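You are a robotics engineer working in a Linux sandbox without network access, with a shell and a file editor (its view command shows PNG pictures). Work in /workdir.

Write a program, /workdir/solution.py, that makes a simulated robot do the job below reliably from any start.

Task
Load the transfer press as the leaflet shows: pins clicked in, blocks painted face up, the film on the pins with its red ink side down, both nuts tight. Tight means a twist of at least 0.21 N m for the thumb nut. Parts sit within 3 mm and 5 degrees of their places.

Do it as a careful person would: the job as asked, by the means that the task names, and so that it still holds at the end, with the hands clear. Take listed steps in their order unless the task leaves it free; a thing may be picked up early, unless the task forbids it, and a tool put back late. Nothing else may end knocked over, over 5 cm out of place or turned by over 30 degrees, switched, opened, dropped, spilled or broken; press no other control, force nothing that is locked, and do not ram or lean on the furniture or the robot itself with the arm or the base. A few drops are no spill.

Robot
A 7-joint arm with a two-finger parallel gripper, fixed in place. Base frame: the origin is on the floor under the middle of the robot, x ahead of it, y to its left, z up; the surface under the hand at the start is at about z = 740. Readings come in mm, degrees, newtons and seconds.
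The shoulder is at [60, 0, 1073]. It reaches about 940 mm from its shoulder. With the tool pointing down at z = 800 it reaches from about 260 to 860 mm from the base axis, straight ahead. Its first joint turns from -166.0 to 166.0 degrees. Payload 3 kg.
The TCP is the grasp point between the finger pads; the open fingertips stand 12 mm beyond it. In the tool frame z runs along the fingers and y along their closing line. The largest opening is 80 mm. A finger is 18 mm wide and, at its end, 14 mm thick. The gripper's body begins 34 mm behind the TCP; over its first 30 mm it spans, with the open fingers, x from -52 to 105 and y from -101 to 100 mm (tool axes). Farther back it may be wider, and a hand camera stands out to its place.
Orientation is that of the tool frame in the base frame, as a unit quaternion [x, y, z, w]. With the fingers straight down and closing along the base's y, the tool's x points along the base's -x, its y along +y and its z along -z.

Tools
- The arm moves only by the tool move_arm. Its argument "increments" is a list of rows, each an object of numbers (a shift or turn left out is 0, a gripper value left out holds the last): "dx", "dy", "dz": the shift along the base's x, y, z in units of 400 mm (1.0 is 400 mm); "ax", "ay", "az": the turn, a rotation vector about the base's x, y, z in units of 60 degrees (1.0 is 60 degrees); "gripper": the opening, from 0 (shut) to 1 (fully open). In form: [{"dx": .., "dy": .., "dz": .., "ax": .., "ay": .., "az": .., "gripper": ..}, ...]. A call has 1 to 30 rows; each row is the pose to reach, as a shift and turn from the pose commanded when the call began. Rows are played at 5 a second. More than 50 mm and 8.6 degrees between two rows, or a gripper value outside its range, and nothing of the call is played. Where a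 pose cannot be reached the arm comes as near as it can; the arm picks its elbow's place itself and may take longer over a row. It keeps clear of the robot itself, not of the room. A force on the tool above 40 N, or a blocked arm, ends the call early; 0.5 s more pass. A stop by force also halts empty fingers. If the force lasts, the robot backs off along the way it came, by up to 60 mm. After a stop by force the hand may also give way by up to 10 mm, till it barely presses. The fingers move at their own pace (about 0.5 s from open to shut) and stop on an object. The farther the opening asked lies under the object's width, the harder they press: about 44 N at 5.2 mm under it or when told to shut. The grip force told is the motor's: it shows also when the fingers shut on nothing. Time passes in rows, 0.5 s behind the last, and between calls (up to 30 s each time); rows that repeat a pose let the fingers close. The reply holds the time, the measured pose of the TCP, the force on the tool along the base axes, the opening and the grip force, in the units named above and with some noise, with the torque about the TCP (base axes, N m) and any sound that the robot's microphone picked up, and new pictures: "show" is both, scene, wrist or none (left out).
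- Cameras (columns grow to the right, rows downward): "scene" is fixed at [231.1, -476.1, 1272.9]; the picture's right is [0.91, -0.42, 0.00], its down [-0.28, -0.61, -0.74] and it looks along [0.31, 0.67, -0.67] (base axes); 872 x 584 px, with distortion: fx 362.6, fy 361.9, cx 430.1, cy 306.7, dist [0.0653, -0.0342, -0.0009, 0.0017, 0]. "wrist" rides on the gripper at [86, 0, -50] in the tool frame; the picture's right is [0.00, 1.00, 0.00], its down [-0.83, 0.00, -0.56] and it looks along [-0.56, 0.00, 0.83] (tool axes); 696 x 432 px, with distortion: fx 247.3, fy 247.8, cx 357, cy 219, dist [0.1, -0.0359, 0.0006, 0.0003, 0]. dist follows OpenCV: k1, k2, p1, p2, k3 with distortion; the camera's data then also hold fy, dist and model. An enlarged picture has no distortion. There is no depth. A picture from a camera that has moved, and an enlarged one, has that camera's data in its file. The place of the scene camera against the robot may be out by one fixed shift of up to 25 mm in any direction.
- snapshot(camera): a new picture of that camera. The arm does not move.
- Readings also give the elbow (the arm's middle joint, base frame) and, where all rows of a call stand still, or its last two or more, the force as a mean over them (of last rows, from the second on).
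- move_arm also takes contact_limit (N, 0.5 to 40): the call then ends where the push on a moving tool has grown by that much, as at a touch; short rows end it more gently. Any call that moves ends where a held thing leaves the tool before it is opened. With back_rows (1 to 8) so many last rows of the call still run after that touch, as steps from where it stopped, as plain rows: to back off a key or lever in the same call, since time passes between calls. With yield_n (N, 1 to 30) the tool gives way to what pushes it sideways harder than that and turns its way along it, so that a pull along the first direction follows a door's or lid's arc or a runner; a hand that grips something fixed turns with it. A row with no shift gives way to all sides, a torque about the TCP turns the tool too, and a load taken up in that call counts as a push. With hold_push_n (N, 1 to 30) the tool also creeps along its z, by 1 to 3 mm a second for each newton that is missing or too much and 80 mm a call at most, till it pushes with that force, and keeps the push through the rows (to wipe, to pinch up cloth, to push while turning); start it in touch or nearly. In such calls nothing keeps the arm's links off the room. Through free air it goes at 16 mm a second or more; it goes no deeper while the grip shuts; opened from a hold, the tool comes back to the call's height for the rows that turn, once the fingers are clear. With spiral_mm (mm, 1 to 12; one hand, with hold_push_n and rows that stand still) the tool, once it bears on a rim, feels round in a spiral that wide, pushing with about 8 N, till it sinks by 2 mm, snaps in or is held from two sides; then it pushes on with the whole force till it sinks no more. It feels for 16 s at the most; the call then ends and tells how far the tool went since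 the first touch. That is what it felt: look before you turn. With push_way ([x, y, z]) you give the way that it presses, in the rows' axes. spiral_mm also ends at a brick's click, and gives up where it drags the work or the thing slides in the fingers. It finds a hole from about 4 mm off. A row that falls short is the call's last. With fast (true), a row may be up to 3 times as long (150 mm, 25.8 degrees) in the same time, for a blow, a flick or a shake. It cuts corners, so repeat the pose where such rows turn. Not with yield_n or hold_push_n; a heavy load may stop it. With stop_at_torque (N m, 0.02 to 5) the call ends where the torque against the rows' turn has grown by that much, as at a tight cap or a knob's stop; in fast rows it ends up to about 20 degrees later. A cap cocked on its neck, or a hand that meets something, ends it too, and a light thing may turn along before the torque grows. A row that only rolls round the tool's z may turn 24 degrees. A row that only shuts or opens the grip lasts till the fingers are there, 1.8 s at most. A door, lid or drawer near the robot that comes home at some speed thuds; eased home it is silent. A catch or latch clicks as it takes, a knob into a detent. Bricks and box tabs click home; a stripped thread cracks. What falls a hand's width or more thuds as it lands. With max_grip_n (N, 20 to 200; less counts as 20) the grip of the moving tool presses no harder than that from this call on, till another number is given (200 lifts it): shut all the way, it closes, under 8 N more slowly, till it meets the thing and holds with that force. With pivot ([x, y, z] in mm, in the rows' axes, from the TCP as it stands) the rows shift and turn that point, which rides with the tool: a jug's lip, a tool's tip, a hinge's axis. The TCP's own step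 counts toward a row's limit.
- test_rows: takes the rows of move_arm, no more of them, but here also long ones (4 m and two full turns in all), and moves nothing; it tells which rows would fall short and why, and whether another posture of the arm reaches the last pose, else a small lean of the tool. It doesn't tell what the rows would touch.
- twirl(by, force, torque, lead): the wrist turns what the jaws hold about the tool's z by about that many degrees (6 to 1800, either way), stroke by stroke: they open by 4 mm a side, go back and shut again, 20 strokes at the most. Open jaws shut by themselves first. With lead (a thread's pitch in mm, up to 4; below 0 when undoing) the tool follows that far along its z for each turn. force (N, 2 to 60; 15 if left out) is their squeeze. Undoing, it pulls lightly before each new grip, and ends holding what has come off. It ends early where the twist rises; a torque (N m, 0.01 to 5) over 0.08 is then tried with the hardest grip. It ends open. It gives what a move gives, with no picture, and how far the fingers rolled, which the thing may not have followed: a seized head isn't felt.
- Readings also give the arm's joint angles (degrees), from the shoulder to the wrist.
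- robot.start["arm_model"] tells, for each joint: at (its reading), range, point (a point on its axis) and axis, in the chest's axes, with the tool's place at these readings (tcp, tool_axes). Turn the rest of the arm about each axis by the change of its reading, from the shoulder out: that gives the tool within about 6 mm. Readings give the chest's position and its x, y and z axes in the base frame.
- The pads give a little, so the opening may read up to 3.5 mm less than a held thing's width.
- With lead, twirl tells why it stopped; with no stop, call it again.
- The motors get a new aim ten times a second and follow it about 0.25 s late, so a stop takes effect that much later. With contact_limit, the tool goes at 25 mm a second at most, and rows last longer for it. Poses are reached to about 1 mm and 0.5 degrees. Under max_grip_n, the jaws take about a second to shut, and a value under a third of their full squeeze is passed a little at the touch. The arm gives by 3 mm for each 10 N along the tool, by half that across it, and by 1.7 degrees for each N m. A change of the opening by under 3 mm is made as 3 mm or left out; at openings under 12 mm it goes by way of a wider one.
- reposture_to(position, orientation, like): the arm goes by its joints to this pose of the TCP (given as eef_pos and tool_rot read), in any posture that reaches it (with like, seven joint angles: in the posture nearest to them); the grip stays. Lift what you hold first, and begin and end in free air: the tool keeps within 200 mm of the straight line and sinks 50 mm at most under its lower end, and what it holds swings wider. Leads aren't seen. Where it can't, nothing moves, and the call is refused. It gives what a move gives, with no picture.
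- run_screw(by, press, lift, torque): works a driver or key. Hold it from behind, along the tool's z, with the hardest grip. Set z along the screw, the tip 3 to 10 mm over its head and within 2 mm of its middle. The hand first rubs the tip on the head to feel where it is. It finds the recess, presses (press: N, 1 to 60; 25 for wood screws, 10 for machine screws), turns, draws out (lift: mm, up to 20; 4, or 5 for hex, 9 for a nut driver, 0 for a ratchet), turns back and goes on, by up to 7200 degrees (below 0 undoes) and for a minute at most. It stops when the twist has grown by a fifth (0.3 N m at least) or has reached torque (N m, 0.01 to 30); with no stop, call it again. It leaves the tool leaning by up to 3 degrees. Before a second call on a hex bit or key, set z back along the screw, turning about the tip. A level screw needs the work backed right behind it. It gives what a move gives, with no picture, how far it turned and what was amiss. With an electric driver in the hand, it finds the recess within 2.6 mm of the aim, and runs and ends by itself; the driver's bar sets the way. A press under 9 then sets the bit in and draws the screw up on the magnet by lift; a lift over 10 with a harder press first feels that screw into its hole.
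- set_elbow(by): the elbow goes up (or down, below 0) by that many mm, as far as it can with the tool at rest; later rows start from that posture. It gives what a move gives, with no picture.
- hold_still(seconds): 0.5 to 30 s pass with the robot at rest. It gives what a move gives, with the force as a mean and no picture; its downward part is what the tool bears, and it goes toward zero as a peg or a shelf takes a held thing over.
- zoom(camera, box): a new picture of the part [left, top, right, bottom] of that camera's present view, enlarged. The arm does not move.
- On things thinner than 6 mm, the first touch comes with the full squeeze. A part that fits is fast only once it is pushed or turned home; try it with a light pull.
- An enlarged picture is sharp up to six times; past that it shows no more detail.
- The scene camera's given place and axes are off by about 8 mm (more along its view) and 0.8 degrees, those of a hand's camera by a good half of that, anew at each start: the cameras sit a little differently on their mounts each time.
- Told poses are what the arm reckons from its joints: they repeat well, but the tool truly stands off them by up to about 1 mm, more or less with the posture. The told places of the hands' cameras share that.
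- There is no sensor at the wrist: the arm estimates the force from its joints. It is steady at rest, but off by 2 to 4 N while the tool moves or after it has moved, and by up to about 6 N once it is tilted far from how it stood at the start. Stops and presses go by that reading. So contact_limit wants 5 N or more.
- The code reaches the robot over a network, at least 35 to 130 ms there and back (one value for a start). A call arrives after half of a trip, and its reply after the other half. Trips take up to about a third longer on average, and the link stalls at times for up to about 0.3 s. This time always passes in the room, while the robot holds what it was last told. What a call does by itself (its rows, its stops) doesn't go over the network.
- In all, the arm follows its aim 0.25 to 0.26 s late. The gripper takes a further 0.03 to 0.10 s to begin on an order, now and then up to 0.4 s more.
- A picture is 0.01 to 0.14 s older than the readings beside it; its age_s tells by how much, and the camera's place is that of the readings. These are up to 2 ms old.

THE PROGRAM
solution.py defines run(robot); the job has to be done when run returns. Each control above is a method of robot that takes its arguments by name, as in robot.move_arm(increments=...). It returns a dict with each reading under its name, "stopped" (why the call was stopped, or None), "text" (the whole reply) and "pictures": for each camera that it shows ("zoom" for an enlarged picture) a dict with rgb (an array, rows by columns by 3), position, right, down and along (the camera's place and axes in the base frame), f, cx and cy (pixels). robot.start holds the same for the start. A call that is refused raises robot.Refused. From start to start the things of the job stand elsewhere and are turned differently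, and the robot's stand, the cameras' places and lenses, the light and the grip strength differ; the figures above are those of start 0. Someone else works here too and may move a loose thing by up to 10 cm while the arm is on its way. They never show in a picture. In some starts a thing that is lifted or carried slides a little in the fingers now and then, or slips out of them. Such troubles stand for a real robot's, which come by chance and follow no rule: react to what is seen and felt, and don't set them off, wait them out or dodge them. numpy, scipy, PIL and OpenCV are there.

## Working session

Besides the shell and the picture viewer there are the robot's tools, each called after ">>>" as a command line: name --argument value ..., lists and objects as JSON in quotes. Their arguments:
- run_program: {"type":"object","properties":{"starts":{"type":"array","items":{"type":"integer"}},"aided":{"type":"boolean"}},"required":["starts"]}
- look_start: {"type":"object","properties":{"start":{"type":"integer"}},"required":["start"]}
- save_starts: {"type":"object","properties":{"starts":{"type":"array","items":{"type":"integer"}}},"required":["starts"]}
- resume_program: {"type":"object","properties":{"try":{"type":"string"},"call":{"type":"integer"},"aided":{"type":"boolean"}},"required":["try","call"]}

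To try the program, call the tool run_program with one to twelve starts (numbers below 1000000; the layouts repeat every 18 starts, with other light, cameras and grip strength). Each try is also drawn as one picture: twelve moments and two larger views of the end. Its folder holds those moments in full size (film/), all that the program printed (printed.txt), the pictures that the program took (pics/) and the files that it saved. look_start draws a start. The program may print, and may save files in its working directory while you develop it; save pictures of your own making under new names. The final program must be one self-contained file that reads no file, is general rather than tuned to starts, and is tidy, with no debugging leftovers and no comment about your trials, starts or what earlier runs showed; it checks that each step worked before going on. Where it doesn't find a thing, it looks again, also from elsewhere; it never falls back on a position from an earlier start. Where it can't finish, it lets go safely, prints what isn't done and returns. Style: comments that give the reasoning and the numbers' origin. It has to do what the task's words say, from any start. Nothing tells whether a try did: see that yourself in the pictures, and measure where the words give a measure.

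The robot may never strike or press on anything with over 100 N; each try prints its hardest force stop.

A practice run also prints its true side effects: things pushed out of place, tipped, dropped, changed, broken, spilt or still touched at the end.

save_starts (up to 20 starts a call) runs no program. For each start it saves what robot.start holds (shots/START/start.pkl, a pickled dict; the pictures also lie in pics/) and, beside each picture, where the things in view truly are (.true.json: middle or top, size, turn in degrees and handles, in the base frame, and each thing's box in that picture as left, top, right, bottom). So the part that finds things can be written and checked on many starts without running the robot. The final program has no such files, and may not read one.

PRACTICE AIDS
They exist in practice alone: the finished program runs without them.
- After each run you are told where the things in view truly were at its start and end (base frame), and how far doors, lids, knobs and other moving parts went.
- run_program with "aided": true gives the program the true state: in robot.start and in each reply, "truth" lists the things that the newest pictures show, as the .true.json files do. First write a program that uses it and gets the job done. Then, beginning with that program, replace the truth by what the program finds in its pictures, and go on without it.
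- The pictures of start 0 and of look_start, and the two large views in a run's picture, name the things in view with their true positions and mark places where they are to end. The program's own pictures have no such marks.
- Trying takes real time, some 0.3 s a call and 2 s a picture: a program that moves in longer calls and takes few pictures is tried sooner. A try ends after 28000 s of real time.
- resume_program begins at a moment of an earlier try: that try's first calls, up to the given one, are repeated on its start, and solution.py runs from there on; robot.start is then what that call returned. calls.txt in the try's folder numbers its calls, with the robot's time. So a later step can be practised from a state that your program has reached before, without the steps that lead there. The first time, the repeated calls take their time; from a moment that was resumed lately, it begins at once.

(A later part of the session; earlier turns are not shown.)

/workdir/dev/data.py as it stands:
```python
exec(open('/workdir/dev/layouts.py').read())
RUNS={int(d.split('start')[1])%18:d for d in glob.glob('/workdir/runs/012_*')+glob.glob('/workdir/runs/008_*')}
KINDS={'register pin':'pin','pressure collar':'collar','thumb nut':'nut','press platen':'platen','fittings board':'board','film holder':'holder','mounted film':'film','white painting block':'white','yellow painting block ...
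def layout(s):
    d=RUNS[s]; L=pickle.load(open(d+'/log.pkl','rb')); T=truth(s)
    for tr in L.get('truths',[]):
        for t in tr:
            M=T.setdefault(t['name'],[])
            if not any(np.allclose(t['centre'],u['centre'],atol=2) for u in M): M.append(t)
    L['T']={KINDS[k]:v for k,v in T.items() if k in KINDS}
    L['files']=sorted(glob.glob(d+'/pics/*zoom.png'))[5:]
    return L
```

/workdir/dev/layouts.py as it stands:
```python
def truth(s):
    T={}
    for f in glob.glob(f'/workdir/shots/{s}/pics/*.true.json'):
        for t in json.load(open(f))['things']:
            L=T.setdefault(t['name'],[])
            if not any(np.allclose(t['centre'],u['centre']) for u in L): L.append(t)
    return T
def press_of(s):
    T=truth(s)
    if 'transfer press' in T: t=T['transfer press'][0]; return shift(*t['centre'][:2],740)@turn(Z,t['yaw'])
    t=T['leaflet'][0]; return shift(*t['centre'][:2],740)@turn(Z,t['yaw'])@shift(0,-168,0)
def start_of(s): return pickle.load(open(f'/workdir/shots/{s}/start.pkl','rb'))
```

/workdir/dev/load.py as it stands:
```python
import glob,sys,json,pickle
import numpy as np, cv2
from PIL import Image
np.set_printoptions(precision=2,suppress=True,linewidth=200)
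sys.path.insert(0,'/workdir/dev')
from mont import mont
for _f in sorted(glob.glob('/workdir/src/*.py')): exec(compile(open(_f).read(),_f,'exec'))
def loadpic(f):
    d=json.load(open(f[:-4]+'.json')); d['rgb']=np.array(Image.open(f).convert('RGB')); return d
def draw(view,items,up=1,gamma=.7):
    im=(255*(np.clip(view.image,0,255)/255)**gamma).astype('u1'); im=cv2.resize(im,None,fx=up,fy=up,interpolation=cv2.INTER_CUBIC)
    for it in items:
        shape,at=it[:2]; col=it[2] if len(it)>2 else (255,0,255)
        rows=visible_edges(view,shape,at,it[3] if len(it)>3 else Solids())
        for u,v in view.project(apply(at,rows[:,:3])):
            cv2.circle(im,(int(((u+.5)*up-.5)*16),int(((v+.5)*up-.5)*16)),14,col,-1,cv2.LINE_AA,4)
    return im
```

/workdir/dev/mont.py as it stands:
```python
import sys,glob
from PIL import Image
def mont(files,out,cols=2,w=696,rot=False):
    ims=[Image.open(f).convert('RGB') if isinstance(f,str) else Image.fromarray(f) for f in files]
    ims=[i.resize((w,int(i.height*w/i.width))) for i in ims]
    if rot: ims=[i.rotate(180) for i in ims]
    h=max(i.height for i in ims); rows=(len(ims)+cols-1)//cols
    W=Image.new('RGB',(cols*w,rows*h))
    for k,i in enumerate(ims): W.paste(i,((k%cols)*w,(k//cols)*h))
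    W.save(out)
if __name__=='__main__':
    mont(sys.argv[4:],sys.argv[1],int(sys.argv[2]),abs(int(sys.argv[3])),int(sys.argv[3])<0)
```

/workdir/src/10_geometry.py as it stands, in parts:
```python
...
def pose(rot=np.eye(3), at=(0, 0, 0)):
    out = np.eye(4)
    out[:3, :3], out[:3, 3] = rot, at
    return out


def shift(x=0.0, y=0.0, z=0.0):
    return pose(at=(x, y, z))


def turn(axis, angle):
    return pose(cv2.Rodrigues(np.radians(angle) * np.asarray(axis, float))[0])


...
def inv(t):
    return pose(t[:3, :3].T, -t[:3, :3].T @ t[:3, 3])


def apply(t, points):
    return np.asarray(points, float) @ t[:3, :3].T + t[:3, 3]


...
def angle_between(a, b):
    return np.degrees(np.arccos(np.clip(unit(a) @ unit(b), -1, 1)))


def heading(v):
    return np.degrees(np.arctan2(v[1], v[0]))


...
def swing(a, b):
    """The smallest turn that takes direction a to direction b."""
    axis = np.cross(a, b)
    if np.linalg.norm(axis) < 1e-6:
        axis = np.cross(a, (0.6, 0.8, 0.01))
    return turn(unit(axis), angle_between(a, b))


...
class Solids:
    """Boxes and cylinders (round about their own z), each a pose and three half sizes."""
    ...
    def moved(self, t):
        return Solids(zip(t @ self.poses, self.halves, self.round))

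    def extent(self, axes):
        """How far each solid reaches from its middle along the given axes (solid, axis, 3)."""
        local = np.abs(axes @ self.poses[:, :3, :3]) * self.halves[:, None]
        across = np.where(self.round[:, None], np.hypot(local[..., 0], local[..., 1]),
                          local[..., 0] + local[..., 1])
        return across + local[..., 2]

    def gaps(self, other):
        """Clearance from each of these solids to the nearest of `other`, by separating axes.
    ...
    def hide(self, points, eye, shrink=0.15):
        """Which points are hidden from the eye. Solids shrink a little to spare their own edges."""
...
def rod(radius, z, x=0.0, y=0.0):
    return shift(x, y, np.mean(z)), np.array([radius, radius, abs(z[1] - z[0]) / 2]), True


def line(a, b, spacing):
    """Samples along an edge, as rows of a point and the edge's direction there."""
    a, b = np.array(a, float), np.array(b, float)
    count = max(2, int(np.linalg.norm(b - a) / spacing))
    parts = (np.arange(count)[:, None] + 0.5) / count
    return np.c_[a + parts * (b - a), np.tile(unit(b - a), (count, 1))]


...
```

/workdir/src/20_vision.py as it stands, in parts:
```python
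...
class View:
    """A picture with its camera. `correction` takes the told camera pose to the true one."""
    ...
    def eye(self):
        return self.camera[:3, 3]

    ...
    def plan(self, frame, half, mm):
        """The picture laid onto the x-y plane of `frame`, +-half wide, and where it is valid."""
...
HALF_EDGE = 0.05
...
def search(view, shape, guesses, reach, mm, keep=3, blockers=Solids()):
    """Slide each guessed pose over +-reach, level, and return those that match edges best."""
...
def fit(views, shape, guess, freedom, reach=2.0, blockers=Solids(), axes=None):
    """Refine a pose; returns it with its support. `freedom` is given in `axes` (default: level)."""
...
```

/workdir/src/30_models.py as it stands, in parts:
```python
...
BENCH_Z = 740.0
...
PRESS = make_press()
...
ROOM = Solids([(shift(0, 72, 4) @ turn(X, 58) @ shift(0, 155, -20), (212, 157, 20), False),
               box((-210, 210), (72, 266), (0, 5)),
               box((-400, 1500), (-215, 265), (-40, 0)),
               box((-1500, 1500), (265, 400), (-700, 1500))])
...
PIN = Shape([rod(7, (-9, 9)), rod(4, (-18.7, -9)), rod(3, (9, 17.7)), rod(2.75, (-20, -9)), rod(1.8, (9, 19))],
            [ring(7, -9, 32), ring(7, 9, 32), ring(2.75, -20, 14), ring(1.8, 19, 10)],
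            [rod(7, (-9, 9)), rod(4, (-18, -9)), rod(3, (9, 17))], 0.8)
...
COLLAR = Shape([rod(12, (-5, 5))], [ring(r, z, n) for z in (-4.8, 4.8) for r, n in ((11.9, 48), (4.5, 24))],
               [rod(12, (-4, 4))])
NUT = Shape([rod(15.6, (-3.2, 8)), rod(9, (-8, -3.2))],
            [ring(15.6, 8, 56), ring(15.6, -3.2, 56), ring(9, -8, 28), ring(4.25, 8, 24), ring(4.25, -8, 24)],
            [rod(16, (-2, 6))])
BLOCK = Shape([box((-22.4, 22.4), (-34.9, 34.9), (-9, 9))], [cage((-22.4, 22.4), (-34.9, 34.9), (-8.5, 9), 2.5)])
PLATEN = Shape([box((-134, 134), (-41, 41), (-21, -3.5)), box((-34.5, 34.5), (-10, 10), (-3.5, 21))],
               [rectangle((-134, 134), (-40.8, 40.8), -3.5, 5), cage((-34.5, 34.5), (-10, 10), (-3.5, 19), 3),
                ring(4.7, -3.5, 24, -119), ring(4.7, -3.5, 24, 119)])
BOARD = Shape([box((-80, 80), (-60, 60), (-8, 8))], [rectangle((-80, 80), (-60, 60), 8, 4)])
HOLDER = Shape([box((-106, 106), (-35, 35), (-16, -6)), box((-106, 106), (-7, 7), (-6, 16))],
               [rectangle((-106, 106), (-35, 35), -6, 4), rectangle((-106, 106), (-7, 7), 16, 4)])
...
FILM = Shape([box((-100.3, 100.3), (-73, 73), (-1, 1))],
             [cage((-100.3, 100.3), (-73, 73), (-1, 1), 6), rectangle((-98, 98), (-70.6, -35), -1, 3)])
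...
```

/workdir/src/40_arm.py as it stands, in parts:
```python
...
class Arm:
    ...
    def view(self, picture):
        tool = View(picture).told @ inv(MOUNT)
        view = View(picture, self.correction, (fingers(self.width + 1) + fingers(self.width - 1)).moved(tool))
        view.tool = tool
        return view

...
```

View /tmp/a.png

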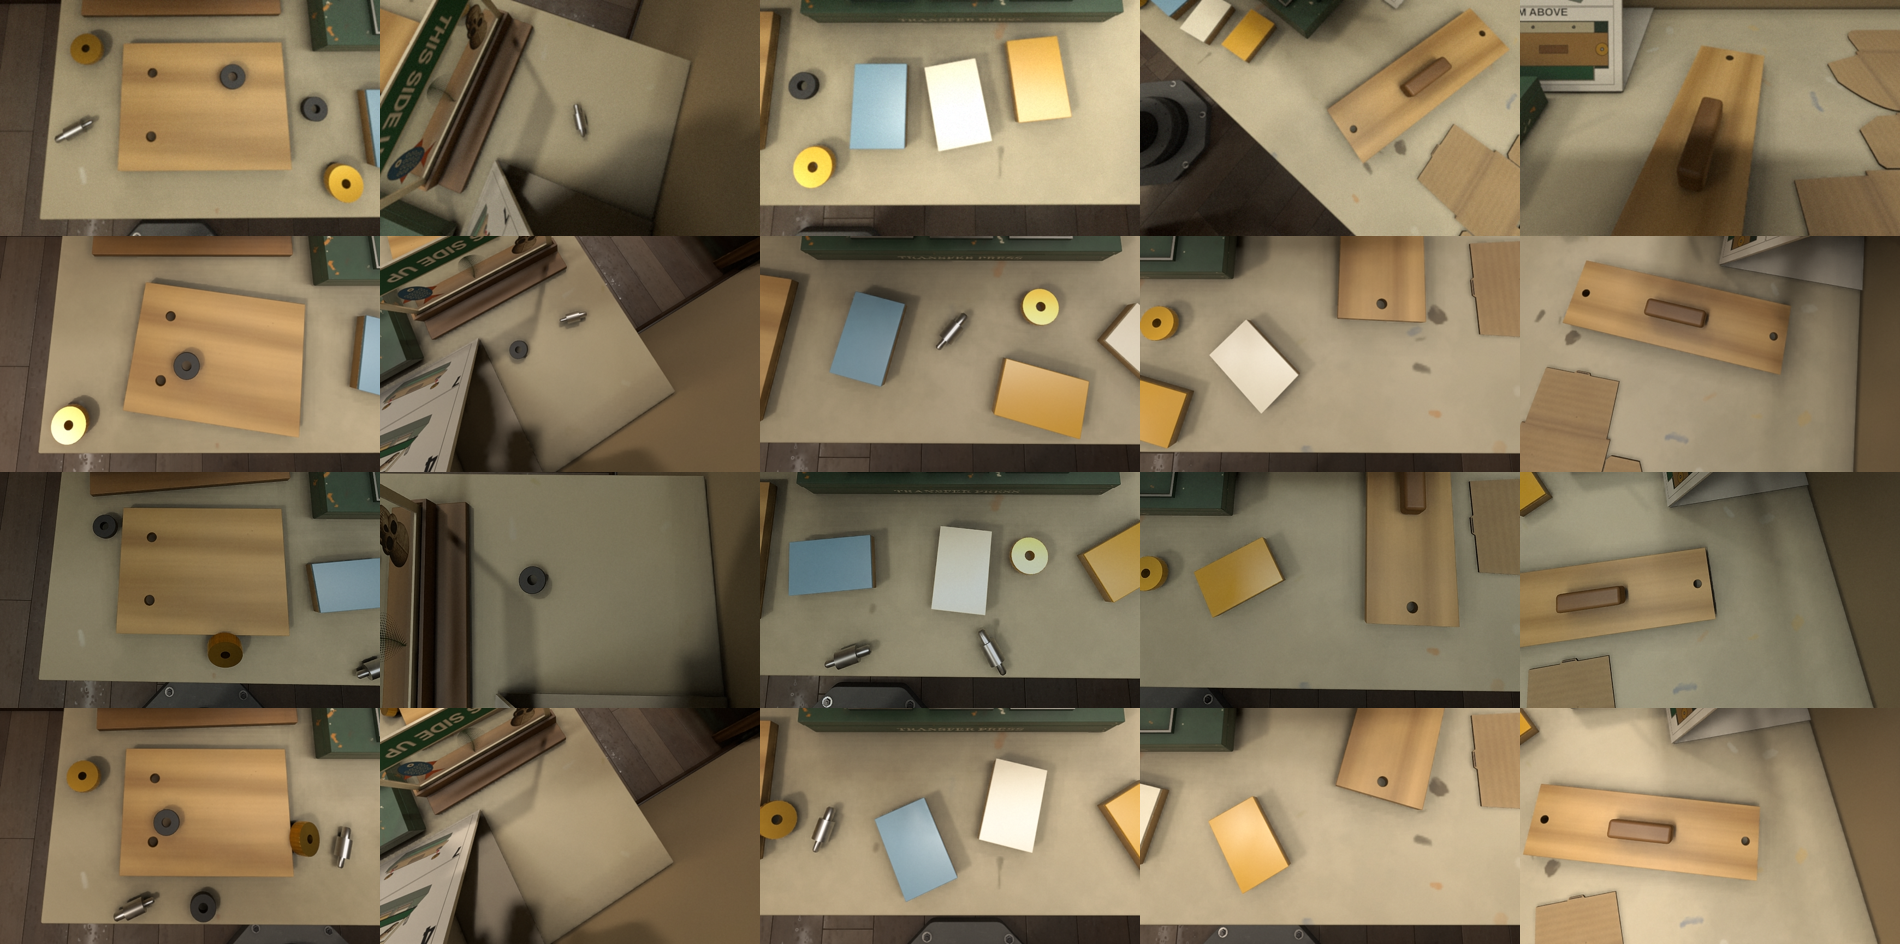

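View /tmp/b.png

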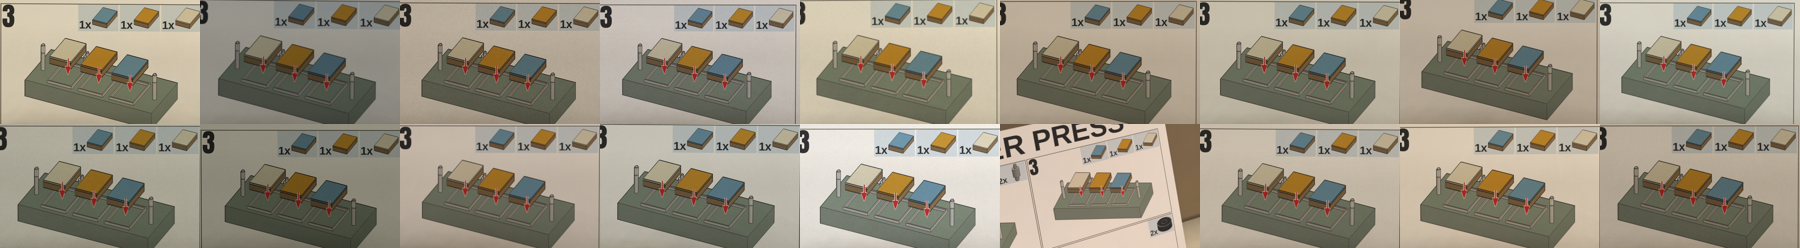

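```bash
cd /workdir && cat > src/55_parts.py <<'E'


# ---------------------------------------------------------------------------------------------
# Finding the loose parts.
# ---------------------------------------------------------------------------------------------

def lowest(solids):
    return (solids.poses[:, 2, 3] - solids.extent(np.tile(Z, (len(solids.round), 1, 1)))[:, 0]).min()


def lay(shape, at, floor):
    """The pose raised or lowered until the thing just touches the height `floor`."""
    return shift(z=floor - lowest(shape.solids.moved(at))) @ at


def tilt(at):
    return angle_between(at[:3, 2], Z)


def rests(shape, *ways):
    """Poses of a thing on a floor at z = 0; each way is a tilt and the headings to try."""
    return [lay(shape, turn(Z, yaw) @ turn(Y, tip), 0) for tip, yaws in ways for yaw in yaws]


# Discs lie flat, stand on their rim, or lean on a neighbour.
RESTS = {PIN: rests(PIN, (90, range(0, 360, 10))),
         COLLAR: rests(COLLAR, (0, [0]), (90, range(0, 180, 12)), (35, range(0, 360, 24))),
         NUT: rests(NUT, (0, [0]), (180, [0]), (90, range(0, 360, 12)), (35, range(0, 360, 20))),
         BLOCK: rests(BLOCK, (0, range(0, 180, 4))),
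         PLATEN: rests(PLATEN, (0, range(0, 180, 2))),
         BOARD: rests(BOARD, (0, range(0, 180, 2))),
         HOLDER: rests(HOLDER, (0, range(0, 180, 2)))}


def lumps(view, at, half, radii, blockers):
    """Places in a patch that have an edge on all sides at a distance within `radii`, best first."""
    image, valid = view.plan(at, np.add(half, radii[1]), 1.0)
    level = cv2.GaussianBlur(image.mean(2), (0, 0), 2) + 25
    dx, dy = (cv2.Sobel(image, cv2.CV_32F, *order, scale=1 / 8) for order in ((1, 0), (0, 1)))
    valid = cv2.erode(valid.astype(np.uint8), np.ones((3, 3), np.uint8))
    rays = []
    for a in np.arange(16) * np.pi / 8:
        way = np.array([np.cos(a), np.sin(a)])
        step = np.sqrt(((way[0] * dx + way[1] * dy) ** 2).mean(2)) / level * valid
        ray = np.zeros((2 * radii[1] + 1,) * 2, np.uint8)
        cv2.line(ray, *(np.round(radii[1] + r * way).astype(int).tolist() for r in radii), 1)
        rays.append(cv2.dilate((step / (step + HALF_EDGE)).astype(np.float32), ray))
    score = cv2.blur(np.sort(rays, axis=0)[:8].mean(0), (5, 5))[radii[1]:-radii[1], radii[1]:-radii[1]]
    found = []
    while score.max() > 0.3 and len(found) < 14:
        _, best, _, (u, v) = cv2.minMaxLoc(score)
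        cv2.circle(score, (u, v), radii[1], 0, -1)
        place = apply(at, (u - half[0], v - half[1], 0))
        if not blockers.hide(place[None], view.eye)[0]:
            found.append(place)
    return found


def come_to_rest(views, shape, at, floor, blockers, reach=1.5):
    """Fit a thing that touches a floor. Within 12 degrees of lying square, it does lie square."""
    square = 90 * round(tilt(at) / 90)
    if abs(tilt(at) - square) > 12:
        at, _ = fit(views, shape, lay(shape, at, floor), (3, 3, 0.5, 10, 10, 10), reach, blockers)
        square = 90 * round(tilt(at) / 90)
    if abs(tilt(at) - square) > 12:
        return fit(views, shape, lay(shape, at, floor), (3, 3, 0.7, 5, 5, 5), reach / 2, blockers)
    axis = (turn(Z, heading(at[:3, 2])) @ turn(Y, square))[:3, 2]
    at = lay(shape, pose((swing(at[:3, 2], axis) @ at)[:3, :3], at[:3, 3]), floor)
    return fit(views, shape, at, (3, 3, 0.3, 0, 0, 5), reach, blockers)


def find_resting(view, shape, point, floors, reach, blockers=Solids()):
    """The best pose, with its support, of a thing that the view shows within `reach` of a point."""
    size = np.ptp(shape.edges[:, :2])
    found = [(None, 0.0)]
    for floor in floors:
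        # On a higher floor the thing stands nearer to the eye along the same line of sight.
        under = point + (view.eye - point) * (floor + RESTS[shape][0][2, 3] - point[2]) / (view.eye[2] - point[2])
        guesses = [shift(*under[:2], floor) @ rest for rest in RESTS[shape]]
        mm = np.clip(size / 70, 0.5, 2)
        for guess in search(view, shape, guesses, reach, mm, 3, blockers):
            found.append(come_to_rest([view], shape, guess, floor, blockers, 2.5 * mm))
    return max(found, key=lambda f: f[1])


def floors_along(eye, point, solids):
    """The heights that a small thing seen in this direction may lie on: the first met, and the bench."""
    steps = point - 8 * Z + np.linspace(0.4, -0.05, 200)[:, None] * (eye - point)
    first = steps[np.argmax(solids.hide(steps, eye - 8 * Z))]
    tops = solids.poses[:, 2, 3] + solids.halves[:, 2]
    met = Solids([rod(1, (first[2] - 1, first[2] + 1), *first[:2])])
    return {round(top, 1) for top, solid in zip(tops, solids)
            if top < BENCH_Z + 85 and (top < BENCH_Z + 2 or Solids([solid]).gaps(met)[0] < 3)}
E
cat > /tmp/d.py <<'E'
exec(open('dev/load.py').read()); exec(open('dev/data.py').read())
import time
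SH={'pin':PIN,'collar':COLLAR,'nut':NUT}
res=[]
for s in map(int,sys.argv[1:]):
    L=layout(s); P=L['press']; T=L['T']; t0=time.time()
    known=(PRESS.solids+ROOM).moved(P); big=Solids()
    for k,S in (('board',BOARD),('holder',HOLDER),('platen',PLATEN),('white',BLOCK),('yellow',BLOCK),('blue',BLOCK)):
        for t in T.get(k,[]): big+=S.solids.moved(shift(*t['centre'])@turn(Z,t['yaw']))
    if 'board' not in T: big+=BOARD.solids.moved(P@shift(-250,-110,8))
    t=T['film'][0]; film=FILM.solids.moved(shift(*t['centre'])@turn(Z,t['yaw'])@turn(X,-t['tilt']))
    blk=known+film
    seen={}
    for (z,dy),f in zip(L['zones'],L['files']):
        if z[0]>250: continue
        v=View(loadpic(f),L['corr']); at=P@shift(z[0],z[1],8)
        C=lumps(v,at,z[2:],(5,21),blk)
        for ci,p in enumerate(C):
            fl=floors_along(v.eye,p,known+big)
            r=[(*find_resting(v,S,p,fl,12,blk),k) for k,S in SH.items()]; r.sort(key=lambda x:-x[1]); at2,sc,k=r[0]
            if at2 is None: continue
            m=min([(np.linalg.norm(at2[:3,3]-t['centre']),kk,i,t['tilt']) for kk in SH for i,t in enumerate(T[kk])])
            if m[0]<15 or sc>.45: print(s,z[:2],dy,f'c{ci}/{len(C)}',k,'%.2f/%.2f'%(sc,r[1][1]),'tilt %d'%tilt(at2),'OK' if m[1]==k and m[0]<2.5 else ('BAD',m,apply(inv(P),at2[:3,3]).round()),m[3]) if not(m[1]==k and m[0]<2.5 and sc>.6 and abs(tilt(at2)-m[3])<5) else None
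            if m[1]==k and m[0]<2.5: seen.setdefault(m[1:3],[]).append(round(float(sc),2))
    print(s,'seen',len(seen),list(seen.values()),'time %.0f'%(time.time()-t0))
E
(python3 /tmp/d.py 0 2 4 > /tmp/o1 &  python3 /tmp/d.py 10 16 17 > /tmp/o2; wait); cat /tmp/o1 /tmp/o2
```

```text
0 seen 0 [] time 1
2 seen 0 [] time 0
4 seen 0 [] time 1
10 seen 0 [] time 1
16 seen 0 [] time 1
17 seen 0 [] time 0
numpy/_core/_methods.py:134: RuntimeWarning: overflow encountered in reduce
  ret = umr_sum(arr, axis, dtype, out, keepdims, where=where)
numpy/_core/_methods.py:134: RuntimeWarning: overflow encountered in reduce
  ret = umr_sum(arr, axis, dtype, out, keepdims, where=where)
```

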